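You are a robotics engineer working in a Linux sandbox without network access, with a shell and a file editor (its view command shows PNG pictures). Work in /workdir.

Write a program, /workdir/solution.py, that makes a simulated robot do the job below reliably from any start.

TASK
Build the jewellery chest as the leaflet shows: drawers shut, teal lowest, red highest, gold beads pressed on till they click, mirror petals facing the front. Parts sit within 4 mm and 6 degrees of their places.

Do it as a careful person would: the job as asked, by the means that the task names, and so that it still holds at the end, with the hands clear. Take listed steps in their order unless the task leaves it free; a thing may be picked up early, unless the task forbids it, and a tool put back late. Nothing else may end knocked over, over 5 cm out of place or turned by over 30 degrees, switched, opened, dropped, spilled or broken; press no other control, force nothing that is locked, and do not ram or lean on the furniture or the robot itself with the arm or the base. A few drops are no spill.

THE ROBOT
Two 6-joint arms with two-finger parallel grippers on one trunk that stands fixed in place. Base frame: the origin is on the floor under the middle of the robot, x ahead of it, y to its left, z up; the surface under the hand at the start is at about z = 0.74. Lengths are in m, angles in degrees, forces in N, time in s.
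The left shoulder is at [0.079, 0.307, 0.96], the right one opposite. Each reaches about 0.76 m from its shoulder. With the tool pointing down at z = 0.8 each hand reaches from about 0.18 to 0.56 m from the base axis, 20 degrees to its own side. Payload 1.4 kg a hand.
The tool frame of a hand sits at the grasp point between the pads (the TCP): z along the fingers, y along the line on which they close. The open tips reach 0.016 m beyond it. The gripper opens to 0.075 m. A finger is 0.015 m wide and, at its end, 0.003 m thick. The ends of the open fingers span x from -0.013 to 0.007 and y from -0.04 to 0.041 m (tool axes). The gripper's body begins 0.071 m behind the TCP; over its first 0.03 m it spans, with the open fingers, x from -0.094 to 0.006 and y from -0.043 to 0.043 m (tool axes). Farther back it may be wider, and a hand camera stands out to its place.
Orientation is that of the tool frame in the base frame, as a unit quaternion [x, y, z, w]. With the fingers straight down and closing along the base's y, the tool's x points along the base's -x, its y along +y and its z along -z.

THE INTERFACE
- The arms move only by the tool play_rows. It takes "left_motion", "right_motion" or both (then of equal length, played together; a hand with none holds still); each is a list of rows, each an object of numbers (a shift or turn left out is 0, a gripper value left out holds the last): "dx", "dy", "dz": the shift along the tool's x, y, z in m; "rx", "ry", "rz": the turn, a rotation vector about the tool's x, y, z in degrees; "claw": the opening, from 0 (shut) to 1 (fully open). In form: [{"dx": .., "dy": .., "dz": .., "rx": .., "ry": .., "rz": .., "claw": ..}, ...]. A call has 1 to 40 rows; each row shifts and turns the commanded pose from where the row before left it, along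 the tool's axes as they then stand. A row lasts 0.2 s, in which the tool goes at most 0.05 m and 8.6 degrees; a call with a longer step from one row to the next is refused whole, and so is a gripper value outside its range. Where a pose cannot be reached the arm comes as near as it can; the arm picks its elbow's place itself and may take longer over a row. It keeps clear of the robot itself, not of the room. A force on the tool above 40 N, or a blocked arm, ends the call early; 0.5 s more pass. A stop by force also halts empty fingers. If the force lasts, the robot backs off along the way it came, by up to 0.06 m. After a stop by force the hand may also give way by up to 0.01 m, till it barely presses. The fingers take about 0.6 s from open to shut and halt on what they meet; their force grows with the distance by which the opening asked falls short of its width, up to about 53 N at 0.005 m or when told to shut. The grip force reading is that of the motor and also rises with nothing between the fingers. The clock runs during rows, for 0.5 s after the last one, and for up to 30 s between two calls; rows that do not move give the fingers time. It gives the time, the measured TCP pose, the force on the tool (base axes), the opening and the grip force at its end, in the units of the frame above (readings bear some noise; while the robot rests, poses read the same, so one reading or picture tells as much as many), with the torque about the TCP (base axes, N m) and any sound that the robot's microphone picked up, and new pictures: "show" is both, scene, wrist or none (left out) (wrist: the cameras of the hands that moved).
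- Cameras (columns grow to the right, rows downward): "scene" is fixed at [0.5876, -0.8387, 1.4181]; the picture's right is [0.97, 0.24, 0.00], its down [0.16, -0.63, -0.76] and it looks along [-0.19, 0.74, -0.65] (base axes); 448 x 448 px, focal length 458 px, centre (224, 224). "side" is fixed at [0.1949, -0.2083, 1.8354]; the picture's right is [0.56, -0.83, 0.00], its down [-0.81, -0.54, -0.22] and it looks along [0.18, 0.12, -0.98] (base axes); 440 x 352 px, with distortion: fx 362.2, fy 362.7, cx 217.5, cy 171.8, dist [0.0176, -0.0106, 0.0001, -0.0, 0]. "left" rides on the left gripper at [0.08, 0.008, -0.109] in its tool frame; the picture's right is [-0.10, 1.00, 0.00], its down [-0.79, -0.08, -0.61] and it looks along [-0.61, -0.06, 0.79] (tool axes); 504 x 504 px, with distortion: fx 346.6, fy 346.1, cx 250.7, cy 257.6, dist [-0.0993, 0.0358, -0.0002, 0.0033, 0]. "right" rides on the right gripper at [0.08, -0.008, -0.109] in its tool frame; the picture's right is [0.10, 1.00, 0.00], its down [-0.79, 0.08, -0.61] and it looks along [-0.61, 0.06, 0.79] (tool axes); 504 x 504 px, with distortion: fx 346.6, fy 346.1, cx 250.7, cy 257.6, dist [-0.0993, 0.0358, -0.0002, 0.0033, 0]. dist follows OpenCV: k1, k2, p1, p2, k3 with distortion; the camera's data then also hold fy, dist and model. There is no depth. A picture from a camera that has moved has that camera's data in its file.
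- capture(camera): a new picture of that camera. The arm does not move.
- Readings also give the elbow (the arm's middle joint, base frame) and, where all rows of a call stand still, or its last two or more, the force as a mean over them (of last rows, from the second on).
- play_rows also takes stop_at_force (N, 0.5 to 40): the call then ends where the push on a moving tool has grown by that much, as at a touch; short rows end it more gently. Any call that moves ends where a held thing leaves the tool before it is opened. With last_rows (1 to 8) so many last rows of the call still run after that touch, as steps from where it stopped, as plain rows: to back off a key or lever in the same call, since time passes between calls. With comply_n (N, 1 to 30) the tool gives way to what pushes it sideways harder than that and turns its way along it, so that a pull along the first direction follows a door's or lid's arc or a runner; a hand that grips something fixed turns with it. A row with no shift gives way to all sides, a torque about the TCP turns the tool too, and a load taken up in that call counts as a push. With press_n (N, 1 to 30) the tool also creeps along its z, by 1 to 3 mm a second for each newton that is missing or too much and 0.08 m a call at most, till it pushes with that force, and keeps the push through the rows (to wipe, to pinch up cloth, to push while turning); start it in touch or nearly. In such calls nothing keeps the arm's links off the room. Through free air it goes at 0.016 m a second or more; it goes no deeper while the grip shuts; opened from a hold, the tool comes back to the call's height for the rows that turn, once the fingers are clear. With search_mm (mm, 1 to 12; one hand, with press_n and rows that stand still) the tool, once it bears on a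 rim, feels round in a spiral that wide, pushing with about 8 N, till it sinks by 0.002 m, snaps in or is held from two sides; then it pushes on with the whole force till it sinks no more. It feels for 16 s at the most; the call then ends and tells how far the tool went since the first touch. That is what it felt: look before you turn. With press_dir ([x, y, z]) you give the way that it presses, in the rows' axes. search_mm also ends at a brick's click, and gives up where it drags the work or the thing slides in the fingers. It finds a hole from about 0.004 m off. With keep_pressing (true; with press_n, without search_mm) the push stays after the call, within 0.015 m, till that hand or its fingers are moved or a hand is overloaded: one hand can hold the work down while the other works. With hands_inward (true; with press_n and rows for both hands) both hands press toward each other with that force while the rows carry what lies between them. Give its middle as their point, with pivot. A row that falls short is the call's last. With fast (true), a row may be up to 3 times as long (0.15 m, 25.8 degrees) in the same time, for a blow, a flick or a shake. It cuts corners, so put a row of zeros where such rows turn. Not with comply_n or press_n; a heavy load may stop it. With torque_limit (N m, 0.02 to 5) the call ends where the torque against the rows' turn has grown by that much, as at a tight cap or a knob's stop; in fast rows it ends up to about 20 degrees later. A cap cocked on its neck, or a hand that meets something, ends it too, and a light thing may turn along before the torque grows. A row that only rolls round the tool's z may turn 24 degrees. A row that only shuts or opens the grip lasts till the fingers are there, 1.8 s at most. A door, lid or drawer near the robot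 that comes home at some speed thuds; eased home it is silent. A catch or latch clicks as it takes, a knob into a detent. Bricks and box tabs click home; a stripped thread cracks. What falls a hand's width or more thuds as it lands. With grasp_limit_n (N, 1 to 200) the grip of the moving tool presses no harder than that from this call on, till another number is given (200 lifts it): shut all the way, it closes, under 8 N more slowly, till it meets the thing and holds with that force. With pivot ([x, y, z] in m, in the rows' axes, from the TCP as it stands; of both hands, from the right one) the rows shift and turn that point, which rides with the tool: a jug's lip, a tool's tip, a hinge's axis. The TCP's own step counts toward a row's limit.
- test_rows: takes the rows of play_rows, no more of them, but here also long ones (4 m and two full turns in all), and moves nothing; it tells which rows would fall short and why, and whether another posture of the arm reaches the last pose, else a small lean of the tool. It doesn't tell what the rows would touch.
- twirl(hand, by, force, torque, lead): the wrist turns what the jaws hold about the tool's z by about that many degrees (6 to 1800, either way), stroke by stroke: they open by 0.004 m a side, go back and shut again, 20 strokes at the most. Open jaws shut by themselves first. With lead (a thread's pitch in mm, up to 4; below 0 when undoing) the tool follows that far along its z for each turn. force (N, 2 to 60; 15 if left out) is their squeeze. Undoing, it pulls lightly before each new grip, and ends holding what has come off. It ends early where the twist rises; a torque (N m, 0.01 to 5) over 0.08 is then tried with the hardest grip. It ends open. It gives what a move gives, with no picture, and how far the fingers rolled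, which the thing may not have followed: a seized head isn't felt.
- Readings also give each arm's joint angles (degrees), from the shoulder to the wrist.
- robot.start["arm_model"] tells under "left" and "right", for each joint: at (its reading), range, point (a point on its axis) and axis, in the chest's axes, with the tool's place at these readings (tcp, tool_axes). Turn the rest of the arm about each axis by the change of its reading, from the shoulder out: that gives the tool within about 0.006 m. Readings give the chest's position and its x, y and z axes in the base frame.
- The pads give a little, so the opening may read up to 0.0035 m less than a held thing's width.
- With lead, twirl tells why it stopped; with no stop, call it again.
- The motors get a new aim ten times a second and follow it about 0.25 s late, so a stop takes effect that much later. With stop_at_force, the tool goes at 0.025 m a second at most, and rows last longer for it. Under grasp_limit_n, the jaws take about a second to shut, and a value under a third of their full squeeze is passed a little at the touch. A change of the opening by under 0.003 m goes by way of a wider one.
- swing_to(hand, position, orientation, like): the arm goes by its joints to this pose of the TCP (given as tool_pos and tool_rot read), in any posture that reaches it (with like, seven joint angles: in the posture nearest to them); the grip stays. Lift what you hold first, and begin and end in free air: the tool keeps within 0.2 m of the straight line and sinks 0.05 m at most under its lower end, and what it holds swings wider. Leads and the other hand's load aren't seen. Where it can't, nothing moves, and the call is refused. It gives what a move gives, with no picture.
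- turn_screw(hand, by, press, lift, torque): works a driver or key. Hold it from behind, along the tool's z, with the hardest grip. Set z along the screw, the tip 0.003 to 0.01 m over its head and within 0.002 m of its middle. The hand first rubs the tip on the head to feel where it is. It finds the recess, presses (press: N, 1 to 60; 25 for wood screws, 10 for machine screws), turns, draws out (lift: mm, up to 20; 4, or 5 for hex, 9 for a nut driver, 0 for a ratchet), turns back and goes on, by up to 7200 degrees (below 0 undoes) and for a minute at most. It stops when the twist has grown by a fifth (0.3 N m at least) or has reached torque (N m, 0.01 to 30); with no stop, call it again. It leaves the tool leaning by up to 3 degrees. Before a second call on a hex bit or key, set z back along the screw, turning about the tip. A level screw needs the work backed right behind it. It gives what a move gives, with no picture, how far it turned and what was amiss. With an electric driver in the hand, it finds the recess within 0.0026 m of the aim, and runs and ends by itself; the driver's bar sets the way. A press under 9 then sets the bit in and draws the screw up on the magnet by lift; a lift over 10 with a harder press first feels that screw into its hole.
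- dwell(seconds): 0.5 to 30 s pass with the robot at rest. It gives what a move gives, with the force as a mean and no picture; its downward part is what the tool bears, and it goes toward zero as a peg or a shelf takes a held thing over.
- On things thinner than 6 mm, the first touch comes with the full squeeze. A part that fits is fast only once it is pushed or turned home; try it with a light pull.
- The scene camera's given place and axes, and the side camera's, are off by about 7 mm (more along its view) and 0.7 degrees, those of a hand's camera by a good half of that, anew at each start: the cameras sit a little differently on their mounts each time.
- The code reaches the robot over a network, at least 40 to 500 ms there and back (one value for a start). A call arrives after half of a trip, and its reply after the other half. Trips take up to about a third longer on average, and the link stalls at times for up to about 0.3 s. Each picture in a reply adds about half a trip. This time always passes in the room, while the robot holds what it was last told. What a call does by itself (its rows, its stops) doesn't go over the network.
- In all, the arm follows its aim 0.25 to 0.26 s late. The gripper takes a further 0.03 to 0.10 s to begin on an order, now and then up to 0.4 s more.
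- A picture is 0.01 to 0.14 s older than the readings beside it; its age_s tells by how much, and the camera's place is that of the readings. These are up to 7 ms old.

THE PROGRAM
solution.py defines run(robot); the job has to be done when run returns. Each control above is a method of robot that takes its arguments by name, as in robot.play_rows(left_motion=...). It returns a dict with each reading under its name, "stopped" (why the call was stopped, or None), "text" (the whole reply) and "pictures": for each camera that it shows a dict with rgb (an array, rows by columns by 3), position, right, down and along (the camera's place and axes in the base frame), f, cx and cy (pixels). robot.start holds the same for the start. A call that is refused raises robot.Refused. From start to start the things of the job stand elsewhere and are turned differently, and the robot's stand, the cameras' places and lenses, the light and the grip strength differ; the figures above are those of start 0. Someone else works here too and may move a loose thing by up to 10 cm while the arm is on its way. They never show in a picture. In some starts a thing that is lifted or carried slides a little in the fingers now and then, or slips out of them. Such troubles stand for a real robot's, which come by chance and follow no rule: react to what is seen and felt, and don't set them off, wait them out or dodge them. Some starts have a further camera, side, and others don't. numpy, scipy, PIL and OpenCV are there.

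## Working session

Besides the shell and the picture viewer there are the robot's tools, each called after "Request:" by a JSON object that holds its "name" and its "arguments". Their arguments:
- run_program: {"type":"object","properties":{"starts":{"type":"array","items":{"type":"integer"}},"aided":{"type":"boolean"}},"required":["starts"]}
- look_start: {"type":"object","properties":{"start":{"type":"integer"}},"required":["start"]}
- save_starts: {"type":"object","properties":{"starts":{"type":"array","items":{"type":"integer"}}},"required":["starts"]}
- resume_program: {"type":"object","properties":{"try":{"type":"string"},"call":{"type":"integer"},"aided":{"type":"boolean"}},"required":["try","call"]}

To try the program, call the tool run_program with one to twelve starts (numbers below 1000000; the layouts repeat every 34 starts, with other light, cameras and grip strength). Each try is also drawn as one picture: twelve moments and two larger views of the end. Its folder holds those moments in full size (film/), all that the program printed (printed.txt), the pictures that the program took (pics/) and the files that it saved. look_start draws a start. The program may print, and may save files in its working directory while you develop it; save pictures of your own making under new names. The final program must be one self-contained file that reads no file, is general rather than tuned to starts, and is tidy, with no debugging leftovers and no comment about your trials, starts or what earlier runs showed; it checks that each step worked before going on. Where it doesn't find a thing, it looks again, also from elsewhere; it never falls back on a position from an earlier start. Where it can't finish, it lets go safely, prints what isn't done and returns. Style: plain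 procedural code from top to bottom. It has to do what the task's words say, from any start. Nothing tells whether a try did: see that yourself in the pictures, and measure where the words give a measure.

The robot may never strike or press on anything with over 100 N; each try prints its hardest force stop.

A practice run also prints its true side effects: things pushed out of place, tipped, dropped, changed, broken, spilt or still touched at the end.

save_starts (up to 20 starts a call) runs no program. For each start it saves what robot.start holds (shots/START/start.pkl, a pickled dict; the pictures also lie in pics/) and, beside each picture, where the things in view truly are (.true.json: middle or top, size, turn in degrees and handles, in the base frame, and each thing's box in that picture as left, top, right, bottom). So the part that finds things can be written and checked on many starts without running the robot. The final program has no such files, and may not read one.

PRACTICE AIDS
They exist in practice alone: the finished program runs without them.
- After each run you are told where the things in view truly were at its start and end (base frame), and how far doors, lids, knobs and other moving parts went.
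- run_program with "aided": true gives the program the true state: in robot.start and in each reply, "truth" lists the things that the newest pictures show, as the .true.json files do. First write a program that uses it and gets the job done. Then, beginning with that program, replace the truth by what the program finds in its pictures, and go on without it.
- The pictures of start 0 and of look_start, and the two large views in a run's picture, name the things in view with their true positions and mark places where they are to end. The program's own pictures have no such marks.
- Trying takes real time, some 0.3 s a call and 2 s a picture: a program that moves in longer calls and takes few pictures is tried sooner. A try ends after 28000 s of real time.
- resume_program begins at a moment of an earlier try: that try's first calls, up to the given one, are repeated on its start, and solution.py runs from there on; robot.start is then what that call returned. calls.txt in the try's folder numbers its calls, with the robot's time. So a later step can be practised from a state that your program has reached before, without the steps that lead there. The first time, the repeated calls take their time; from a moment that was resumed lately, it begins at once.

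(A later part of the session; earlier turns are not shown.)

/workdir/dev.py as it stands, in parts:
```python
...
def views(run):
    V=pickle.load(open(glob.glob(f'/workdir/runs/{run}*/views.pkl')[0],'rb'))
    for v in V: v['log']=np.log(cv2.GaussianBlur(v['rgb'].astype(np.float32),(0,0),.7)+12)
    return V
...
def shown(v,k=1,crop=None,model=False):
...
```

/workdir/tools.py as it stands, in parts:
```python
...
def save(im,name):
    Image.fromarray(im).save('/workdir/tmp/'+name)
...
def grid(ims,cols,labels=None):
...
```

```bash
cd /workdir && cat src/h_fit.py src/i_find.py src/j_survey.py
```

```text
# ---------------------------------------------------------------- fitting shapes to pictures

# A pose's score is the share of its edges on contrast, plus this much for the right colours
# next to them, less this much for each squared standard deviation from where it was expected.
COLOUR_WEIGHT, DOUBT_WEIGHT = 0.5, 0.005


def strength(change):
    """The size of a change in the logarithms of red, green and blue; that of hue counts more."""
    light = change.mean(-1)
    return np.sqrt(light ** 2 + 3 * ((change - light[..., None]) ** 2).sum(-1))


def edge_evidence(view, shape, T, pivot, screens, steps):
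    """For each point on the shape's visible edges: how a nudge about the pivot moves it across the
    edge, and at the given steps (pixels) across, the picture's contrast and how well the colours next to it fit."""
    eye, edges = view["pose"][:3, 3], shape["edges"] @ T[:3, :3].T
    points = edges[:, 0] + T[:3, 3]
    facing = (edges[:, 2:] * unit(eye - points)[:, None]).sum(2) > 0.02
    use = (facing[:, 0] != facing[:, 1]) | (facing.all(1) & ((edges[:, 2] * edges[:, 3]).sum(1) < 0.65))
    use &= in_picture(view, pixels_of(view, points), 5) & ((points - eye) @ view["pose"][:3, 2] > 25)
    use[use] = ~(hidden(points[use], eye, [(shape, T)], -0.2) | hidden(points[use], eye, screens, 1.2))
    points, edges, facing, colours = points[use], edges[use], facing[use], shape["edge colours"][use]
    pixels = pixels_of(view, points)
    slopes = np.stack([pixels_of(view, points + 0.1 * axis) - pixels for axis in (X, Y, Z)], 2) / 0.1
    along = (slopes @ edges[:, 1, :, None])[..., 0]
    long_enough = length(along) > 0.25 * np.abs(slopes).max((1, 2))
    along = unit(along + 1e-9)
    across = along[:, ::-1] * [-1, 1]
    by_shift = (across[:, None] @ slopes)[:, 0]
    A = np.c_[by_shift, np.radians(cross(points - pivot, by_shift))]
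    line = pixels[:, None] + steps[:, None] * across[:, None]
    tones = np.array([[sample(view["log"], line + (a * across + b * along)[:, None]) for b in (-2, 0, 2)] for a in (-0.7, 0.7)])
    contrast = np.maximum(strength((tones[1] - tones[0]).mean(0)) - 0.25 * strength((tones[:, 2] - tones[:, 0]).mean(0)), 0)
    fitting = np.zeros_like(contrast)
    for k in (0, 1):
        inward = (unit(cross(cross(edges[:, 3 - k], edges[:, 2 + k]), edges[:, 2 + k])) * by_shift).sum(1)
        inside, outside = (line + (offset[:, None] * across)[:, None] for offset in (np.clip(2 * inward, -2, 2), -2 * np.sign(inward)))
        for colour in set(colours[:, k]) & set(view.get("like", ())):
            rows = (colours[:, k] == colour) & facing[:, k]
            within, beyond = (sample(view["like"][colour], spots[rows]) for spots in (inside, outside))
            fitting[rows] += np.where(facing[rows, 1 - k, None], within / 2, within - beyond / 2)
    return A[long_enough], contrast[long_enough], fitting[long_enough], pixels[long_enough]


def crests(contrast):
    """Contrast scaled to 0 .. 1 where it peaks across the edge, 0 elsewhere."""
    return (contrast >= ndimage.maximum_filter1d(contrast, 5, axis=1)) * contrast ** 2 / (contrast ** 2 + 0.05 ** 2)


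def shares_of(A, doubt):
    """Weights of the edge points: more for those that alone tell of some nudge."""
    pull = (A @ np.linalg.solve(np.eye(6) + doubt @ A.T @ A * 5 / len(A), doubt) * A).sum(1)
    pull = 1 + np.minimum(pull / pull.mean(), 6)
    return pull / pull.sum()


def rough_steps(A, contrast, fitting, steps, doubt, offset, width):
    """Distinct nudges with high scores, the best first, by a random search that narrows from `width` pixels to one.

    The offset is the nudge already made."""
    chance, peaks, shares = np.random.default_rng(0), crests(contrast), shares_of(A, doubt)
    values, vectors = np.linalg.eigh(doubt)
    root, pitch = vectors * np.sqrt(np.maximum(values, 1e-9)), steps[1] - steps[0]
    A, centre, best = A @ root, np.linalg.solve(root, offset), np.zeros((1, 6))
    for blur in np.geomspace(width, 1, 2 + int(2.3 * np.log(width))):
        span, pull = 1.5 * blur / pitch, A * np.sqrt(shares)[:, None]
        kernel = -(np.arange(-int(span), int(span) + 1) / (span + 0.1)) ** 2
        table = ndimage.grey_dilation(peaks, structure=kernel[None], mode="nearest") + COLOUR_WEIGHT * fitting
        spread = np.linalg.cholesky(np.linalg.inv(np.eye(6) + pull.T @ pull / (1.2 * blur) ** 2))
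        if blur == width and not offset.any():
            spread = 1.2 * np.eye(6)
        tried = np.vstack([best, best[chance.integers(len(best), size=1500)] + chance.normal(size=(1500, 6)) @ spread.T])
        index = np.clip(((tried @ A.T - steps[0]) / pitch + 0.5).astype(int), 0, len(steps) - 1)
        scores = table[np.arange(len(A)), index] @ shares - DOUBT_WEIGHT * ((tried + centre) ** 2).sum(1)
        tried, best = tried[np.argsort(-scores)[:300]], []
        while len(tried) and len(best) < 30:
            best.append(tried[0])
            tried = tried[length((tried - tried[0]) @ pull.T) > (blur / 2 if blur > 1.01 else 2)]
        best = np.array(best)
    return best @ root.T


def settle(evidence, guess, T, doubt, views):
    """From a rough pose to the nearest good one: its score, the pose, and the share of its edges that show."""
    wide, near = np.arange(-14, 14, 0.7), np.arange(-4, 4.1, 0.5)
    for width in (None, 2, 1.5, 1.2):
        A, contrast, fitting = evidence(T, near if width else wide)
        if len(A) < 12:
            return -np.inf, guess, 0.0
        if width is None:
            T = nudged(T, rough_steps(A, contrast, fitting, wide, doubt, difference(T, guess), 2.3)[0])
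            continue
        peaks, rows = crests(contrast), np.arange(len(A))
        index = (peaks * np.sqrt(contrast) * np.exp(-0.5 * (near / width) ** 2))[:, 1:-1].argmax(1) + 1
        before, peak, after = (contrast[rows, index + k] for k in (-1, 0, 1))
        miss = near[index] + 0.5 * np.clip(0.5 * (after - before) / np.maximum(2 * peak - before - after, 1e-6), -1, 1)
        step, offset, peaks = np.zeros(6), difference(T, guess), peaks[rows, index]
        for _ in range(3):
            trust = peaks / (1 + ((miss - A @ step) / (0.5 * width)) ** 2) ** 2 * min(1, 20 * views / len(A)) / 0.5 ** 2
            H = A.T @ (A * trust[:, None])
            step = np.linalg.solve(np.eye(6) + doubt @ H, doubt @ (A.T @ (trust * miss) + H @ offset)) - offset
        T = nudged(T, step)
    shares, miss, offset = shares_of(A, doubt), miss - A @ step, difference(T, guess)
    score = shares @ (peaks * np.maximum(1 - (miss / 2) ** 2, 0) + COLOUR_WEIGHT * fitting[:, len(near) // 2])
    return score - DOUBT_WEIGHT * offset @ np.linalg.pinv(doubt) @ offset, T, shares @ ((np.abs(miss) < 1.2) & (peaks > 0.3))


def fit_bodies(sights, bodies, doubt):
    """Moves the (shape, pose) bodies as one, within the doubt about the first, till their edges meet the pictures'.

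    sights are (view, screening bodies) pairs.  Gives the first body's pose, and the share of the edges that show there."""
    def evidence(T, steps):
        moved = [(shape, T @ inverse(guess) @ each) for shape, each in bodies]
        found = [edge_evidence(view, *body, T[:3, 3], screens + moved[:i] + moved[i + 1:], steps)
                 for view, screens in sights for i, body in enumerate(moved)]
        return [np.vstack(column) for column in zip(*found)][:3]

    guess = bodies[0][1]
    A = evidence(guess, np.zeros(1))[0]
    if len(A) < 12:
        return guess, 0.0
    spread = np.sqrt((A @ doubt * A).sum(1))
    reach = np.clip(4 + 3 * spread.max(), 6, 80)
    steps = np.arange(-reach, reach, 0.7)
    rough = rough_steps(*evidence(guess, steps), steps, doubt, np.zeros(6), max(1.5, 0.45 * spread.mean()))
    return max((settle(evidence, guess, nudged(guess, step), doubt, len(sights)) for step in rough[:3]), key=lambda each: each[0])[1:]


# ---------------------------------------------------------------- finding parts

def spread_doubt(part, shift, height, tilt, spin):
    """A doubt about a part's pose; a bead's turn does not show, so it is left alone."""
    turns = np.array([tilt, tilt, spin]) * (part["kind"] != "bead")
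    return np.diag(np.r_[shift, shift, height, turns] ** 2)


def resting_poses(shape):
    """The poses in which a shape lies steadily on the board."""
    hull, centre, poses = ConvexHull(shape["corners"]), shape["faces"][:, 0].mean(0), []
    for plane in np.unique(hull.equations.round(3) + 0.0, axis=0):
        down, height = unit(plane[:3]), -(plane[:3] @ centre + plane[3])
        R = Rotation.align_vectors([-Z], [down])[0].as_matrix()
        corners = (shape["corners"] - centre) @ R.T
        footing = corners[corners[:, 2] < 1 - height, :2]
        if -ConvexHull(footing, qhull_options="QJ").equations[:, 2].max() > 0.3 * height:
            if all(T[2, :3] @ R[2] < 0.995 for T in poses):
                poses.append(pose(Z * height - R @ centre, R))
    return sorted(poses, key=lambda T: -T[2, 2])


def colour_match(view, shape, poses, free):
    """For each pose: how well the faces' colours show in the picture's free parts, and how much of them is in view."""
    eyes = apply(inverse(poses), view["pose"][None, :3, 3])
    scores, weights, shares = [], [], []
    for colour in np.unique(shape["face colours"]):
        faces = shape["faces"][shape["face colours"] == colour]
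        faces = faces[np.random.default_rng(0).permutation(len(faces))[:90]]
        facing = np.maximum((unit(eyes - faces[:, 0]) * faces[:, 1]).sum(2), 0) + 1e-6
        pixels = pixels_of(view, apply(poses, faces[:, 0]))
        seen = facing * in_picture(view, pixels) * sample(free, pixels)
        scores.append(((seen * sample(view["like"][colour], pixels)).sum(1) + 0.2 * (facing - seen).sum(1)) / facing.sum(1))
        shares.append(seen.sum(1) / facing.sum(1))
    return np.prod(scores, 0) ** (1 / len(scores)), np.mean(shares, 0)


def search(world, view, name, middle):
    """Poses on the board, around the middle, at which the part's colours show; the best first."""
    shape, chance = world["parts"][name]["shape"], np.random.default_rng(0)
    free, size = 1 - silhouette(view, screens_in(world, view, [name])), length(shape["high"] - shape["low"])
    step, yaws = min(size / 6, 14), np.arange(0, 360, 20 if size > 40 else 360)
    x, y, yaw = (each.ravel() for each in np.meshgrid(*[middle[k] + np.arange(-150, 151, step) for k in (0, 1)], yaws))
    places = np.c_[x, y, 0 * x, 0 * x, 0 * x, yaw]
    places = places[(x > -250) & (x < 115) & in_picture(view, pixels_of(view, places[:, :3]))]
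    found = []
    for rest in resting_poses(shape)[:None if world["parts"][name].get("fallen") else 1] if len(places) else []:
        tried = places
        for spread in (1, 0.5, 0.25, 0):
            scores = colour_match(view, shape, nudged(np.eye(4), tried) @ rest, free)[0]
            best = tried[np.argsort(-scores)[:1 + int(20 * spread)]]
            noise = spread * chance.normal(size=(500, 6)) * (step / 2, step / 2, 0, 0, 0, 10)
            tried = np.vstack([best, best[chance.integers(len(best), size=500)] + noise])
        found.append((scores.max(), nudged(np.eye(4), best[0]) @ rest))
    return [T for score, T in sorted(found, key=lambda each: -each[0]) if score > 0.4]


def refit(world, view, name, doubt, T=None, by_colour=True):
    """Fits a free part to the view.  Gives the pose if its edges and colours show there, else None."""
    part, screens = world["parts"][name], screens_in(world, view, [name])
    T, support = fit_bodies([(view, screens)], [(part["shape"], part["pose"] if T is None else T)], doubt)
    colour, share = colour_match(view, part["shape"], T[None], 1 - silhouette(view, screens))
    coloured = colour[0] - 0.2 * (1 - share[0]) > 0.4 * share[0]
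    return T if support > (0.45 if coloured else 0.85 if by_colour else 0.6) else None


def recognise(world, view, name, middle):
    """Looks in the view for a part, where it is taken to be or else around the middle."""
    part = world["parts"][name]
    T = refit(world, view, name, spread_doubt(part, 2.5, 1, 1.5, 2)) if part["known"] else None
    for guess in search(world, view, name, middle) if T is None and middle is not None else []:
        T = refit(world, view, name, spread_doubt(part, 4, 1.5, 2.5, 5), guess)
        if T is not None:
            break
    if T is not None:
        part.update(pose=T, known=True, sure=True)
    return T is not None


def find(world, name):
    """Looks for a part where it was last, then ever farther around, from changing sides.  Notes what else shows."""
    part = world["parts"][name]
    last = apply(part["pose"], (part["shape"]["low"] + part["shape"]["high"]) / 2)
    spots = sorted((np.array([x, y, 10.0]) for x in (-140, 20) for y in range(-420, 421, 140)), key=lambda spot: length(spot - last))
    for count, spot in enumerate([last, last] + spots):
        nearer = min(HANDS, key=lambda hand: length(true_base(world["arms"][hand])[:3, 3] - spot))
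        for hand in (nearer, OTHER[nearer])[::-1 if count == 1 else 1]:
            view = park(world, OTHER[hand]) and look_at(world, hand, spot, steep=60, distance=260 if count else 230, but=[name])
            if view:
                break
        if view and recognise(world, view, name, spot):
            for other, each in world["parts"].items():
                place = each["pose"][:3, 3]
                if not (each["sure"] or each["holder"]) and in_picture(view, pixels_of(view, place), 40):
                    recognise(world, view, other, None if each["known"] else place)
            return True
    part["known"] = False
    return False


# ---------------------------------------------------------------- getting one's bearings

def measure_seat(arm, picture):
    """Where the camera sits on the hand, from the open fingertips in its picture."""
    tips = new_shape([piece for side in (-1, 1) for piece in finger_pieces(side, arm["gap"])[:2]], step=1.5)
    tips.update({key: tips[key][tips["edges"][:, 0, 2] > -20] for key in ("edges", "edge colours")})
    view = dict(new_view(picture), pose=arm["camera"])
    T, support = fit_bodies([(view, [])], [(tips, np.eye(4))], np.diag([4.0, 4, 4, 0, 0, 0]) ** 2)
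    if support > 0.45:
        arm["usual"][SEAT][:3] = arm["error"][SEAT][:3] = -T[:3, 3]
        arm["spread"][SEAT][:3] = 0.3


def survey(world):
    """Finds the board with each hand's camera, and takes a first measure of each arm's errors."""
    for hand in HANDS:
        measure_seat(world["arms"][hand], world["robot"].start["pictures"][hand])
        resync(world, hand)
    for hand in ("right", "left"):
        arm, other, side = world["arms"][hand], world["arms"][OTHER[hand]], 1 if hand == "left" else -1
        park(world, OTHER[hand])
        for x, y in ((0, 0), (0, 120 * side), (-60, -100 * side), (60, 0), (-60, 220 * side)):
            if not arm["sightings"]:
                look_at(world, hand, (x, y, 22), steep=55, distance=330)
        if not arm["sightings"]:
            return False
        if not other["sightings"]:
            for k in (12, 13, 17):
                other["usual"][k] = other["error"][k] = arm["error"][k]
            other["spread"][12:14] = 20
            other["doubt"] = np.diag(other["spread"] ** 2)
        look_at(world, hand, (0, 0, 22), heading=-70 * side, steep=55, distance=230)
        look_at(world, hand, (0, 0, 22), heading=0, steep=40, distance=220)
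    return True
```

```bash
cd /workdir && cat src/c_view.py src/d_shape.py; cat tmp/devlog.py; cat mk.py lg
```

```text
# ---------------------------------------------------------------- pictures

GRID = 20.0
GRID_PHASE = np.array([2.0, 0.0])


def new_view(picture):
    """A picture with its lens data, and the camera's pose in the robot's frame as it is given."""
    lens = np.array([[picture["f"], 0, picture["cx"]], [0, picture.get("fy", picture["f"]), picture["cy"]], [0, 0, 1.0]])
    rgb = np.ascontiguousarray(picture["rgb"][..., :3])
    return {"rgb": rgb, "log": np.log(cv2.GaussianBlur(rgb.astype(np.float32), (0, 0), 0.7) + 12),
            "lens": lens, "dist": np.array(picture.get("dist", np.zeros(5)), float),
            "given": given_pose(picture)}


def rays_of(view, pixels):
    """Directions, in the camera's axes, in which these pixels look."""
    flat = cv2.undistortPointsIter(np.asarray(pixels, float).reshape(-1, 1, 2), view["lens"], view["dist"],
                                   None, None, (3, 20, 1e-9)).reshape(-1, 2)
    return np.c_[flat, np.ones(len(flat))]


def pixels_of(view, points, camera=None):
    """Where points of the work frame show in the picture."""
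    local = apply(inverse(view["pose"] if camera is None else camera), points)
    depth = np.maximum(local[..., 2], 1.0)
    x, y = local[..., 0] / depth, local[..., 1] / depth
    (k1, k2, p1, p2, k3), lens = view["dist"], view["lens"]
    r2 = np.minimum(x * x + y * y, 2.0)
    scale = 1 + r2 * (k1 + r2 * (k2 + r2 * k3))
    return np.stack([lens[0, 0] * (x * scale + 2 * p1 * x * y + p2 * (r2 + 2 * x * x)) + lens[0, 2],
                     lens[1, 1] * (y * scale + 2 * p2 * x * y + p1 * (r2 + 2 * y * y)) + lens[1, 2]], -1)


def sample(image, pixels):
    """Interpolated values of an image at an array of pixels."""
    pixels = np.asarray(pixels, np.float32)
    flat = pixels.reshape(-1, 2)
    flat = np.pad(flat, ((0, -len(flat) % 256 or 256), (0, 0))).reshape(-1, 256, 2)
    values = cv2.remap(image, flat[..., 0], flat[..., 1], cv2.INTER_LINEAR, borderMode=cv2.BORDER_REPLICATE)
    return values.reshape((-1,) + image.shape[2:])[:pixels.size // 2].reshape(pixels.shape[:-1] + image.shape[2:])


def in_picture(view, pixels, margin=3):
    rows, columns = view["rgb"].shape[:2]
    return ((pixels > margin) & (pixels < np.array([columns, rows]) - 1 - margin)).all(-1)


def pale_lines(view):
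    """Points on thin pale lines over an even, cool ground, with the lines' normals."""
    grey = np.log(view["rgb"].astype(np.float32).mean(2) + 8)
    gx, gy, xx, xy, yy = (ndimage.gaussian_filter(grey, 1.2, order=order)
                          for order in ((0, 1), (1, 0), (0, 2), (1, 1), (2, 0)))
    half = np.hypot((xx - yy) / 2, xy)
    across, along = (xx + yy) / 2 - half, (xx + yy) / 2 + half
    angle = np.arctan2(2 * xy, xx - yy) / 2 + np.pi / 2
    nx, ny = np.cos(angle), np.sin(angle)
    offset = -(gx * nx + gy * ny) / np.minimum(across, -1e-6)
    crest = (across < -0.008) & (np.abs(along) < -0.35 * across) & (np.abs(offset) * np.maximum(abs(nx), abs(ny)) <= 0.5)
    rows, columns = np.nonzero(crest)
    normals = np.c_[nx[crest], ny[crest]]
    pixels = np.c_[columns, rows] + offset[crest][:, None] * normals
    one, middle, two = (sample(view["log"], pixels + side * normals) for side in (-3.5, 0, 3.5))
    ground = (one + two) / 2
    contrast = (middle - ground).mean(1)
    good = (in_picture(view, pixels, 4) & (np.abs(one - two).max(1) < 0.09) & (contrast > 0.025) & (contrast < 0.5)
            & (ground[:, 0] - ground[:, 2] < 0.25))
    return pixels[good], normals[good]


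def grid_fit(view, pixels, normals, guess, spread):
    """The camera's pose from the board's grid, up to whole squares, and its weight matrix.

    spread tells how far off the guess may be in mm and degrees.  Gives None without enough grid."""
    if len(pixels) < 80:
        return None
    rays = rays_of(view, pixels)
    planes = unit(cross(rays, rays_of(view, pixels + normals[:, ::-1] * [-1, 1])))
    R, centre = guess[:3, :3], guess[:3, 3].copy()
    for width in np.geomspace(max(0.04, np.radians(3 * spread[1])), 0.03, 10):
        outer = planes @ R.T
        across = (np.abs(outer[:, 1]) > np.abs(outer[:, 0])).astype(int)
        miss, A = outer[np.arange(len(outer)), 1 - across], cross(outer, np.eye(3)[1 - across])
        trust, prior = (1 + (miss / width) ** 2) ** -2, 100 / spread[1] ** 4
        pull = prior * np.radians(turn_of(R @ guess[:3, :3].T))
        R = turn(-np.degrees(np.linalg.solve(A.T @ (A * trust[:, None]) + prior * np.eye(3), A.T @ (trust * miss) + pull))) @ R
    outer = rays @ R.T
    keep = (np.abs(miss) < 0.12) & (outer[:, 2] < -0.15 * length(outer))
    rays, across, slopes = rays[keep], across[keep], outer[keep, :2] / -outer[keep, 2:]
    if len(rays) < 80:
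        return None
    apart = length(slopes[::len(rays) // 40, None] - slopes) * centre[2]
    apart = apart[np.minimum(*[((apart < 45) & (across == k)).sum(1) for k in (0, 1)]).argmax()]
    heights = centre[2] + np.arange(-3 * spread[0], 3 * spread[0] + 0.1, 0.5)
    waves = np.stack([np.exp(2j * np.pi / GRID * heights[:, None] * slopes[(apart < 60) & (across == k), k]).sum(1)
                      for k in (0, 1)], 1)
    best = np.abs(waves).sum(1).argmax()
    place = GRID_PHASE - np.angle(waves[best]) * GRID / (2 * np.pi)
    centre = np.r_[place + GRID * np.round((centre[:2] - place) / GRID), heights[best]]
    each, phase, direction = np.arange(len(rays)), GRID_PHASE[across], np.eye(3)[1 - across]
    for reach, width in zip((60, 60, 80, 110, 150, 200, 280, 900, 900, 900), (6, 4, 4, 3, 3, 3, 3, 2, 1.5, 1.5)):
        outer = rays @ R.T
        hit = centre[across] - centre[2] * outer[each, across] / outer[:, 2]
        to_line = np.zeros_like(outer)
        to_line[each, across], to_line[:, 2] = np.round((hit - phase) / GRID) * GRID + phase - centre[across], -centre[2]
        plane = cross(to_line, direction)
        scale = view["lens"][0, 0] / length((plane @ R)[:, :2])
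        miss = (plane * outer).sum(1) * scale
        A = np.c_[cross(outer, direction), np.radians(cross(outer, plane))] * scale[:, None]
        trust = np.clip(1 - (miss / width) ** 2, 0, 1) ** 2 * (apart < reach)
        H = A.T @ (A * trust[:, None])
        step = -np.linalg.solve(H + np.diag([0.02] * 3 + [1.0] * 3), A.T @ (trust * miss))
        centre, R = centre + step[:3], turn(step[3:]) @ R
    hits = np.abs(miss) < 0.8
    if hits.mean() < 0.75 or min((hits & (across == k)).sum() for k in (0, 1)) < 30:
        return None
    return pose(centre, R), H


# ---------------------------------------------------------------- shapes made of convex pieces

def box(x, y, z):
    return np.array([[a, b, c] for a in x for b in y for c in z], float)


def plate(outline, y):
    """An outline of (half width, height) pairs, mirrored in x, between two values of y."""
    return np.array([[side * half, b, z] for half, z in outline for side in (-1, 1) for b in y], float)


def lathed(outline, sides=16):
    """An outline of (radius, height) pairs, turned about z."""
    angles = np.arange(sides) * 2 * np.pi / sides
    return np.array([[r * np.cos(a), r * np.sin(a), z] for r, z in outline for a in angles])


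def spaced(a, b, step):
    count = max(1, int(round(length(b - a) / step)))
    return a + (np.arange(count)[:, None] + 0.5) / count * (b - a)


def colour_of(colour, normal):
    return "card" if colour == "faced" and abs(normal[1]) < 0.9 else colour


def new_shape(pieces, marks=(), step=3.0):
    """Planes, edge points and face points of (colour, corners) pieces; marks are openings on faces.

    A row of edges holds a point, the edge's direction, and the normals of the two faces there.
    A colour that is "faced" is so on its two broad sides only, and plain card around the rim."""
    planes, edges, faces = [], [], []
    for colour, corners in list(pieces) + list(marks):
        hull = ConvexHull(corners)
        normals, own = hull.equations[:, :3], np.unique(hull.equations.round(5) + 0.0, axis=0)
        planes.append(own)
        for i, triangle in enumerate(hull.simplices):
            for k, j in enumerate(hull.neighbors[i]):
                a, b = corners[np.delete(triangle, k)]
                if j > i and normals[i] @ normals[j] < 0.999 and length(b - a) > 0.8:
                    colours = [colour_of(colour, normal) for normal in normals[[i, j]]]
                    edges += [(len(planes) - 1, colours, [p, unit(b - a), normals[i], normals[j]]) for p in spaced(a, b, step)]
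        for plane in own if len(planes) <= len(pieces) else []:
            rim = corners[np.abs(corners @ plane[:3] + plane[3]) < 0.01]
            u = unit(rim[1] - rim[0])
            axes = np.array([u, cross(plane[:3], u)])
            low, high = ((rim - rim[0]) @ axes.T).min(0), ((rim - rim[0]) @ axes.T).max(0)
            spots = np.stack(np.meshgrid(*[spaced(low[[k]], high[[k]], 2 * step) for k in (0, 1)]), -1).reshape(-1, 2)
            spots = rim[0] + spots @ axes
            spots = spots[(spots @ own[:, :3].T + own[:, 3]).max(1) < 0.01]
            faces += [(colour, [p, plane[:3]]) for p in (spots if len(spots) else [rim.mean(0)])]
    most = max(map(len, planes))
    corners = np.vstack([corners for _, corners in pieces])
    shape = {"planes": np.array([np.resize(own, (most, 4)) for own in planes[:len(pieces)]]),
             "pieces": [each for _, each in pieces], "corners": corners, "low": corners.min(0), "high": corners.max(0)}
    owner, colours, edges = (np.array(column) for column in zip(*edges))
    across = 0.3 * (edges[:, 2] - edges[:, 3])
    bare = np.minimum(distance_to(shape, edges[:, 0] + across), distance_to(shape, edges[:, 0] - across)) > 0.001
    bare |= (owner >= len(pieces)) & (distance_to(shape, edges[:, 0]) > 0.01)
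    shape["edges"], shape["edge colours"] = edges[bare], colours[bare]
    colours, faces = (np.array(column) for column in zip(*faces))
    bare = distance_to(shape, faces[:, 0] + 0.2 * faces[:, 1]) > 0.1
    shape["faces"], shape["face colours"] = faces[bare], colours[bare]
    shape["skin"] = np.vstack([corners, shape["edges"][::2, 0], shape["faces"][::2, 0]])
    return shape


def distance_to(shape, points):
    """At least this far are points, given in the shape's frame, from it; below zero inside."""
    planes = shape["planes"]
    heights = points @ planes[..., :3].reshape(-1, 3).T + planes[..., 3].ravel()
    return heights.reshape((len(points),) + planes.shape[:2]).max(2).min(1)


def clearance(points, bodies, enough=30.0):
    """Each point's distance from the nearest of the (shape, pose) bodies, up to `enough`."""
    flat = points.reshape(-1, 3)
    gaps, low, high = np.full(len(flat), float(enough)), flat.min(0), flat.max(0)
    for shape, T in bodies:
        corners = apply(T, shape["corners"])
        if (corners.min(0) - enough < high).all() and (corners.max(0) + enough > low).all():
            near = np.nonzero(((flat > corners.min(0) - enough) & (flat < corners.max(0) + enough)).all(1))[0]
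            gaps[near] = np.minimum(gaps[near], distance_to(shape, apply(inverse(T), flat[near])))
    return gaps.reshape(points.shape[:-1])


def hidden(points, eye, bodies, margin):
    """Which of the points the bodies, grown by the margin, hide from the eye."""
    blocked, rays = np.zeros(len(points), bool), unit(points - eye)
    for shape, T in bodies:
        middle, radius = apply(T, (shape["low"] + shape["high"]) / 2) - eye, length(shape["high"] - shape["low"]) / 2
        near = np.nonzero(~blocked & (length(cross(rays, middle)) < radius + 5))[0]
        normals, offsets = shape["planes"][..., :3], shape["planes"][..., 3] - margin
        here = np.tensordot(apply(inverse(T), points[near]), normals, (1, 2)) + offsets
        there = normals @ apply(inverse(T), eye) + offsets
        share = here / np.where(here == there, 1e-9, here - there)
        enter = np.where(here > 0, np.where(there < 0, share, 2), 0).max(2)
        leave = np.where((here <= 0) & (there > 0), share, 1).min(2)
        blocked[near] = (enter < leave).any(1)
    return blocked
import pickle, traceback, time, base64, zlib
np.set_printoptions(suppress=True,precision=2,linewidth=200)
VIEWS=[]; DEPTH=[0]; W=[None]
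LOG=open('log.txt','w')
def P(*a): print(' '*DEPTH[0]+'%.0f'%(W[0]['reply']['t'] if W[0] else 0),*a,file=LOG,flush=True)
def said(world):
    r=world['reply']; return [l for l in r['text'].split('\n') if l and not l.startswith(('left_','right_','t:','chest','left joints','right joints','truth'))]
def show_truth(world,*keys):
    for t in world['reply'].get('truth',[]):
        if any(k in t['name'] for k in keys): print('   truth',t['name'],t['centre'],t['size'],t['yaw'],t['tilt'],t['foot_top_z'])
def brief(x):
    if isinstance(x,np.ndarray) and x.shape==(4,4): return 'T'+brief(np.r_[x[:3,3],turn_of(x)])
    if isinstance(x,np.ndarray) and x.shape==(6,6): return 'sd'+brief(np.sqrt(np.abs(np.diag(x))))
    if isinstance(x,np.ndarray): return str(x.round(1).tolist()).replace(', ',' ').replace('-0.0','0').replace('.0','') if x.size<8 else 'arr'
    if isinstance(x,(float,np.floating)): return '%.2f'%x
    if isinstance(x,(str,int,bool,np.bool_)) or x is None: return str(x)
    if isinstance(x,tuple): return '('+','.join(map(brief,x))+')'
    return '.'
def traced(name,enter=True):
    f=globals()[name]
    def g(*a,**k):
        if enter: P('>',name,*[brief(x) for x in a if brief(x)!='.'])
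        DEPTH[0]+=1; t=time.process_time()
        try: r=f(*a,**k)
        finally: DEPTH[0]-=1
        t=time.process_time()-t
        if not enter or r is False: P('<',name,*([] if enter else [x for x in a if isinstance(x,str)]),brief(r),'cpu %.1f'%t if t>3 else '')
        return r
    globals()[name]=g
_look=look
def look(world,hand,*a,**k):
    v=_look(world,hand,*a,**k); arm=world['arms'][hand]
    VIEWS.append({**{k:v[k] for k in('rgb','pose','lens','dist','camera','placed','doubt','hand')},'ground':world.get(hand+' ground'),'state':state_of(world),'t':world['reply']['t'],'truth':world['reply'].get('truth')})
    VIEWS[-1]['hand']=[T for _,T in v['hand']]; v['no']=len(VIEWS)-1
    P(f'look#{len(VIEWS)-1}',hand[0],'' if v['placed'] else 'UNPLACED',brief(v.get('miss')))
    return v
_fit=fit_bodies
def fit_bodies(sights,bodies,doubt):
    r=_fit(sights,bodies,doubt); kind=lambda sh:([k for k,s in SHAPES.items() if s is sh]+['?'])[0]
    P('fit',*[v.get('no') for v,_ in sights],kind(bodies[0][0]),brief(difference(r[0],bodies[0][1])),'%.2f'%r[1])
    for view,_ in sights:
        if 'no' in view: VIEWS[view['no']].setdefault('fits',[]).append((view['pose'],[(kind(sh),r[0]@inverse(bodies[0][1])@T) for sh,T in bodies]))
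    return r
_note=note
def note(world,reply):
    W[0]=world; r=_note(world,reply); s=[l for l in said(world) if not l.startswith(('Moved','ok','done'))]
    if reply.get('stopped') or any(k in reply.get('text','') for k in ('click','thud','short by','sound','heard','left the')): P('!!',reply.get('stopped'),s,*([brief(a['q']) for a in world['arms'].values()] if 'short by' in reply['text'] else []))
    return r
_stroke=stroke
def stroke(world,hand,T,way,back,beyond=0.0):
    r=_stroke(world,hand,T,way,back,beyond); n,job=CUR; Tn=tool_at(world['arms'][hand])
    tip=apply(Tn@inverse(T),job['mouth'])-job['mouth'] if beyond else None
    P('stroke',hand[0],brief(difference(Tn,T)),'' if r else 'FAILED',*(['tip',brief(tip)] if beyond else [])); return r
_claw=set_claw
def set_claw(world,hand,gap):
    _claw(world,hand,gap); P('claw',hand,brief(float(gap)),'->',brief(world['arms'][hand]['gap']))
_plan=plan
def plan(world,name,*a):
    t=time.process_time(); st=_plan(world,name,*a)
    P('plan',name,'%.1fs'%(time.process_time()-t),st and [(s['hand'],*s['grasp'][:3,3].round().astype(int).tolist(),*s['grasp'][:3,2].round(1).tolist(),int(s['width'])) for s in st]); return st
_shove=shove
def shove(world,hand,way,distance,most):
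    global play
    old=play; arm=world['arms'][hand]; T0=tool_at(arm)
    def play(w,h,aims,*a,**k):
        r=old(w,h,aims,*a,**k); P('  push',brief(difference(tool_at(arm),T0)),'lead',brief(difference(tool_at(arm,arm['aim']-arm['bias']),tool_at(arm))),'F',w['reply'][h+'_contact_force']); return r
    P('shove',brief(float(distance)))
    try: return _shove(world,hand,way,distance,most)
    finally: play=old
def state_of(world):
    return pickle.loads(pickle.dumps({**{k:v for k,v in world.items() if k not in('robot','reply','parts') and 'grasps' not in k},'parts':{n:{k:v for k,v in p.items() if k!='shape'} for n,p in world['parts'].items()}}))
_peck=peck
def peck(world,name,job,*a):
    r=_peck(world,name,job,*a); P('pecked',brief(difference(pose_of(world,name),a[0]))); return r
def restore(robot,state):
    w={'chance':np.random.default_rng(0),**state,'robot':robot}; w['parts']={n:dict(p,shape=SHAPES[p['kind']]) for n,p in state['parts'].items()}; note(w,robot.start); return w
for _n in ('find','pick','hand_over','put','take_aim','peck','grip','let_go','press','seat','rub','drive','set_down'): traced(_n)
for _n in ('travel',): 
    _tr=travel
    def travel(*a,**k):
        r=_tr(*a,**k)
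        if not r: P('travel FAILED',a[1])
        return r
_insp=inspect
def inspect(world,name,job,goal):
    r=_insp(world,name,job,goal); P('inspect',brief(r),brief(difference(world['parts'][name]['pose'],goal))); return r
CHECK={}; CUR=[None,None]
_mount=mount
def mount(world,name,job):
    CHECK[name]=(world['reply']['t'],state_of(world)); P('=====',name)
    CUR[:]=name,job
    if name==globals().get('STOP'): return False
    r=_mount(world,name,job)
    if not r and ('bead' in name or 'petal' in name):
        print('Not done:',name)
        if world['parts'][name]['holder']: set_down(world,name)
        return True
    return r
_run=run
def run(robot):
    try:
        if 'RESUME' in globals():
            first,state=pickle.loads(zlib.decompress(base64.b64decode(RESUME))); world=restore(robot,state)
            jobs=leaflet(); names=list(jobs)
            if state.get('resync'):
                for h in HANDS: resync(world,h)
            for name in names[names.index(first):]:
                if not mount(world,name,jobs[name]): print('Not done:',name); break
            for hand in HANDS: park(world,hand)
        else: _run(robot)
    except Exception: print(traceback.format_exc())
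    pickle.dump(VIEWS,open('views.pkl','wb')); pickle.dump(CHECK,open('check.pkl','wb'))
TRIES=3
"""mk.py [--from RUN job] [--stop job] [extra files]: builds a dev solution; prints the call to resume from"""
import sys,glob,pickle,base64,zlib
a=sys.argv[1:]; tail=''
src=''.join(open(f).read() for f in sorted(glob.glob('/workdir/src/*.py')))+'\n\n'+open('/workdir/tmp/devlog.py').read()
while a:
    if a[0]=='--from':
        d=glob.glob(f'/workdir/runs/{a[1]}*')[0]; C=pickle.load(open(d+'/check.pkl','rb')); n=[k for k in C if k.startswith(a[2])][0]; t,state=C[n]
        tail+='RESUME=%r\n'%base64.b64encode(zlib.compress(pickle.dumps((n,state))))
        calls=[l.split() for l in open(d+'/calls.txt') if l.strip()]
        print(d,t,[c for c in calls if abs(float(c[1])-t)<0.06]); a=a[3:]
    elif a[0]=='--stop': tail+='STOP=[k for k in leaflet() if k.startswith(%r)][0]\n'%a[1]; a=a[2:]
    else: src+='\n\n'+open(a[0]).read(); a=a[1:]
src+='\n'+tail; compile(src,'solution.py','exec'); open('/workdir/solution.py','w').write(src)
#!/bin/bash
# lg RUN [from-pattern] : compact log (free strokes hidden)
f=$(ls /workdir/runs/$1*/log.txt | head -1)
awk -v p="${2:-.}" '$0~p{on=1} on' $f | grep -v 'stroke . \[[^t]*$' | grep -v '> grip\|> let_go' | cut -c1-${W:-130} | head -${3:-70}
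```

```bash
cd /workdir && ls runs/031_start41/ runs/031_start41/film; awk '/===== back/{on=1} on' runs/031_start41/log.txt | cut -c1-170 | head -90
```

```text
runs/031_start41/:
calls.txt
check.pkl
film
film.png
log.txt
pics
printed.txt
solution.py
views.pkl

runs/031_start41/film:
00_0s.png
01_28s.png
02_49s.png
03_79s.png
04_109s.png
05_132s.png
06_167s.png
07_202s.png
08_260s.png
09_324s.png
10_383s.png
11_459s.png
231 ===== back panel
231 plan back panel 2.5s [('left', -24, 0, 95, 0.3, 0.0, -1.0, 5), ('right', 24, 0, 52, -1.0, 0.0, -0.0, 5), ('left', -24, 0, 14, 0.3, 0.0, 1.0, 5), ('right', 0, 0, 95, 0
231 > pick back panel
 241 stroke l [-2 1.4 -3.7 0.6 0.6 -0.1] 
 243 stroke l [-1.4 1.8 -4 0.2 0.7 0.3] 
 246 stroke l [-0.4 -1.7 2.4 -0.2 -0.6 0] 
 246 look#21 l  [0.1 -0.2 -0.2 -0.1 0 -0.1]
 246 fit 21 back [-0.3 -0.1 0 -0.1 0.1 -0.4] 0.82
 246 > grip back panel 27.00
  249 stroke l [1.3 -0.5 1.5 -0.4 -0.1 0] 
  252 stroke l [-0.4 0.4 -1.5 0 0.2 0.1] 
  253 claw left 0.00 -> 4.40
256 > hand_over back panel
 270 look#22 r  [0.4 -0.4 1.5 -0.1 0.1 0.1]
 270 fit 22 back [-0.8 0.9 0.2 0.1 0.3 -0.3] 0.93
 277 stroke r [-1 -2.2 1.1 -0.5 -1.1 0.1] 
 279 stroke r [-0.2 1.4 -0.8 0.2 0.4 -0.4] 
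 279 look#23 r  [0.7 -1.3 1.4 0.1 0 0.1]
 279 fit 23 back [0.6 0.9 -3 1.4 0 0] 0.81
 279 > grip back panel 31.00
  282 stroke r [3.4 0.8 -1.8 0 0.5 0.1] 
  285 stroke r [-2.1 0.6 -1.5 0.1 -0.3 -0.2] 
  288 stroke r [0 0.2 -0.6 0 0.2 0.2] 
  289 claw right 0.00 -> 4.40
 289 > let_go left 26.40
  292 claw left 26.40 -> 26.20
294 > hand_over back panel
 312 look#24 l  [1.2 0.9 0.4 0.1 0.1 0.1]
 312 fit 24 back [-3.2 -3.8 -2.7 1.2 -0.7 0.8] 0.82
 319 stroke l [-0.2 -0.6 -1.3 0.3 -0.2 0.1] 
 319 look#25 l  [1.9 1.4 1.6 -0.2 0.3 0]
 319 fit 25 back [-0.2 0.9 0.6 0.2 -0.7 -0.4] 0.59
 319 > grip back panel 31.00
  322 stroke l [-0.1 1.8 -1.4 0 0.3 0.1] 
  324 stroke l [0.2 -1.1 -0.4 0.2 -0.3 0] 
  326 claw left 0.00 -> 4.30
 326 > let_go right 26.40
  328 claw right 26.40 -> 26.40
330 > hand_over back panel
 348 look#26 r  [-0.9 0 0.1 0 0 0]
 348 fit 26 back [0.2 0.5 0 -1.3 0.1 0] 0.74
 356 stroke r [-0.4 -0.5 2.8 -0.1 -0.4 -0.2] 
 356 look#27 r  [0 -1.2 0.4 0.1 -0.3 0]
 356 fit 27 back [0.4 0.1 -0.7 0.3 -0.1 0.2] 0.82
 356 > grip back panel 31.00
  359 stroke r [0.4 1 0.6 0 -0.1 -0.1] 
  361 claw right 0.00 -> 4.20
 361 > let_go left 26.20
  363 claw left 26.20 -> 26.30
366 > put back panel T[37 0 22 0 0 90]
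 390 stroke r [-41.6 0 5.9 0 11.4 -1.3] 
393 < put False cpu 3.4
393 plan back panel 0.9s [('right', 0, 0, 94, 0.7, 0.0, -0.7, 4)]
393 > put back panel T[37 0 22 0 0 90]
 407 stroke r [-41.5 3.2 10.8 1.1 10.6 -0.4] 
410 < put False 
410 plan back panel 1.0s [('right', 0, 0, 94, 0.7, 0.0, -0.7, 4)]
410 > put back panel T[37 0 22 0 0 90]
 428 stroke r [-6.2 4.8 3.1 1.3 1.2 0.2] 
 430 stroke r [5.2 -4.4 -4.3 -0.9 -1.1 0] 
432 < put False 
432 > set_down back panel
 450 > let_go right 18.30
  452 claw right 18.30 -> 18.10
```

```bash
cd /workdir && cat tmp/t21.py; cat dev.py; cat tmp/blind.py
```

```text
exec(open('/workdir/dev.py').read())
V=views(sys.argv[1])
save(grid([shown(V[int(i)],1) for i in sys.argv[2:]],3 if len(sys.argv)>6 else 2,sys.argv[2:]),'a.png')
import sys,glob; sys.path.insert(0,'/workdir')
from tools import *
for _f in sorted(glob.glob('/workdir/src/*.py')): exec(compile(open(_f).read(),_f,'exec'),globals())
np.set_printoptions(suppress=True,precision=2,linewidth=200)
def rect(view,origin,u,v,nu,nv,res=.25,tick=10):
    "image with rows along -v, columns along u; nu=(min,max)"
    U,V=np.meshgrid(np.arange(nu[0],nu[1],res),np.arange(nv[1],nv[0],-res))
    P=np.array(origin,float)+U[...,None]*np.array(u)+V[...,None]*np.array(v)
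    q=pixels_of(view,P).astype(np.float32)
    im=cv2.remap(view['rgb'],q[...,0],q[...,1],cv2.INTER_CUBIC)
    im=(255*(im/255.)**.75).astype(np.uint8)
    for a in range(int(np.ceil(nu[0]/tick))*tick,int(nu[1]),tick):
        c=int(round((a-nu[0])/res)); cv2.putText(im,str(a),(c-8,12),0,.35,(255,0,0))
        for b in range(int(np.ceil(nv[0]/tick))*tick,int(nv[1]),tick):
            r=int(round((nv[1]-b)/res)); cv2.drawMarker(im,(c,r),(255,0,0),cv2.MARKER_CROSS,4)
    for b in range(int(np.ceil(nv[0]/tick))*tick,int(nv[1]),tick): cv2.putText(im,str(b),(0,int(round((nv[1]-b)/res))+4),0,.35,(255,0,0))
    return im
def views(run):
    V=pickle.load(open(glob.glob(f'/workdir/runs/{run}*/views.pkl')[0],'rb'))
    for v in V: v['log']=np.log(cv2.GaussianBlur(v['rgb'].astype(np.float32),(0,0),.7)+12)
    return V
def overlay(view,bodies,screens=(),k=2,crop=None,colour=(255,0,0),gamma=.7):
    im=up((255*(view['rgb']/255.)**gamma).astype(np.uint8),k)
    for i,(sh,T) in enumerate(bodies):
        px=edge_evidence(view,sh,T,T[:3,3],list(screens)+list(bodies[:i])+list(bodies[i+1:]),np.zeros(1))[3]
        for p in (px+.5)*k-.5: cv2.circle(im,(int(p[0]*8),int(p[1]*8)),6,colour,-1,cv2.LINE_AA,3)
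    return im if crop is None else im[crop[1]*k:crop[3]*k,crop[0]*k:crop[2]*k]

def revive(v):
    "world and view of a saved look"
    st=pickle.loads(pickle.dumps(v['state'])); w=dict(st); w['parts']={n:dict(p,shape=SHAPES[p['kind']]) for n,p in st['parts'].items()}
    v=dict(v); a=w['arms'][v['camera']]; v['hand']=hand_bodies(tool_at(a),a['gap'])[:3]; add_tones(w,v,v['ground']); return w,v
def shown(v,k=1,crop=None,model=False):
    "saved view with its fits drawn"
    w,v=revive(v); im=up((255*(v['rgb']/255.)**.7).astype(np.uint8),k)
    F=[(v['pose'],[(p['kind'],pose_of(w,n)) for n,p in w['parts'].items() if p['known']])] if model else v.get('fits',[])
    for (T,bodies),col in zip(F,[(255,0,0),(0,255,0),(0,80,255),(255,255,0)]*3):
        u=dict(v,pose=T); B=[(SHAPES[n],P) for n,P in bodies]
        for i,(sh,P) in enumerate(B):
            px=edge_evidence(u,sh,P,P[:3,3],B[:i]+B[i+1:]+v['hand'],np.zeros(1))[3]
            for p in (px+.5)*k-.5: cv2.circle(im,(int(p[0]*8),int(p[1]*8)),5,col,-1,cv2.LINE_AA,3)
    return im if crop is None else im[int(crop[1]*k):int(crop[3]*k),int(crop[0]*k):int(crop[2]*k)]
"blind kinematic run: python blind.py start... [-v] [-f job]"
exec(open('/workdir/dev.py').read())
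import time
FRICTION[:]=0
args=sys.argv[1:]; VERB='-v' in args
FROM=args[args.index('-f')+1] if '-f' in args else None
ROWS=[0]; EXPECT=[0]; NOTES=[]; LOOKS=[0]
def play(world,hand,aims,claw=None,**o):
    a=world['arms'][hand]; a['aim']=np.array(aims[-1]); a['q']=a['aim']-a['bias']; ROWS[0]+=len(aims)+3
    if claw is not None: a['gap']=max(claw,EXPECT[0]) if claw==0 else claw
    return True
def resync(w,h): pass
def look(world,hand): LOOKS[0]+=1; return {'placed':True,'camera':hand,'hand':[]}
def refit(world,view,name,doubt,T=None,**k): return world['parts'][name]['pose'] if T is None else T
def see_held(*a,**k): return True
def anchor(*a): return True
def shove(world,hand,way,distance,most):
    a=world['arms'][hand]; held=held_by(world,hand)
    d=min(distance,(JOB['goal']-pose_of(world,held[0]))[:3,3]@way) if held else distance-3
    play(world,hand,[joints_to(a,shifted(tool_at(a),d*way))+a['bias']]); return d
_grip=grip
def grip(world,name,step,opening):
    EXPECT[0]=step['width']-.5
    try: return _grip(world,name,step,opening)
    finally: EXPECT[0]=0
CPU={}
def wrap(n,bad=lambda r:r is None or r is False):
    f=globals()[n]
    def g(*a,**k):
        t=time.process_time(); r=f(*a,**k); CPU[n]=CPU.get(n,0)+time.process_time()-t
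        if bad(r): NOTES.append(n+' FAILED')
        if n=='plan' and r: NOTES.append(' '.join('%s%s'%(s['hand'][0],s['grasp'][:3,3].round().astype(int).tolist()) for s in r).replace(', ',' ')+' %.0fs'%(time.process_time()-t))
        return r
    globals()[n]=g
for n in ('travel','viewpoint','look_aslant','plan','press','pick','hand_over','put','seat','arrive'): wrap(n)
def blind_world(s,seed=0):
    class R: start=load(s)
    w=new_world(R); org=origin(s); rng=np.random.default_rng(s+seed); w['reply']={'text':''}
    for a in w['arms'].values(): a['board']=pose(org); a['stray']=False; a['error'][OFFSET]=rng.normal(size=6)*ERROR_SPREAD[OFFSET]
    beads=[n for n in STREWN if 'bead' in n]; tb=[]
    for t in truth(s):
        c=np.array(t['centre'])*1000-org
        if 'chest top' in t['name']: w['parts']['top']['pose']=part_pose(c*(1,1,0),t['yaw']+90)
        if 'bead' in t['name']: tb.append(c)
    for n,c in zip(beads,sorted(tb,key=lambda c:-c[1])): w['parts'][n]['pose']=part_pose((c[0],c[1],7.5))
    for p in w['parts'].values(): p['known']=p['sure']=True
    return w,org
TRIES=1; cache={}
if __name__=='__main__':
  for s in [int(a) for a in args if a.isdigit()]:
    w,org=blind_world(s); w.update(cache); CPU.clear(); ROWS[0]=LOOKS[0]=0; out=[]; on=FROM is None
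    for h in HANDS: park(w,h)
    for name,JOB in leaflet().items():
        on=on or name.startswith(FROM); NOTES.clear()
        ok=mount(w,name,JOB) if on else True
        if VERB and on or not ok or any('FAILED' in n for n in NOTES): out.append('   %-18s %s %s'%(name,'ok' if ok else 'NOT DONE',' | '.join(NOTES)))
        w['parts'][name].update(pose=JOB['goal'],holder=None)
        if not ok:
            for h in HANDS: a=w['arms'][h]; a['q']=a['aim']=np.array([20 if h=='left' else -20,-15,0,75,0,0.])
    print(s,org.round(),between_arms(w).round(),'robot %.0fs looks %d cpu'%(ROWS[0]*.2,LOOKS[0]),{k:int(CPU[k]) for k in ('travel','viewpoint','plan')}); print('\n'.join(out),flush=True)
    cache={k:v for k,v in w.items() if 'grasps' in k}
```

```bash
cd /workdir && python - <<'E'
exec(open('/workdir/dev.py').read())
V=views('031_start41')
print(len(V))
save(grid([shown(V[i],1,model=True) for i in (19,20,21,24,26,27)],3,['19','20','21','24','26','27']),'a.png')
E
grep -n "^ *[0-9]* 3[6-9][0-9]\.\| 36[0-9]\.\| 37[0-9]\.\| 38[0-9]\.\| 39[0-9]\." runs/031_start41/calls.txt | cut -c1-200 | head -20
```

```text
28
145:145 360.9 s play_rows
146:146 361.8 s play_rows
147:147 363.3 s play_rows
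148:148 365.7 s play_rows
149:149 371.3 s play_rows
150:150 383.2 s play_rows
151:151 388.5 s play_rows
152:152 390.2 s play_rows
153:153 392.9 s play_rows
```

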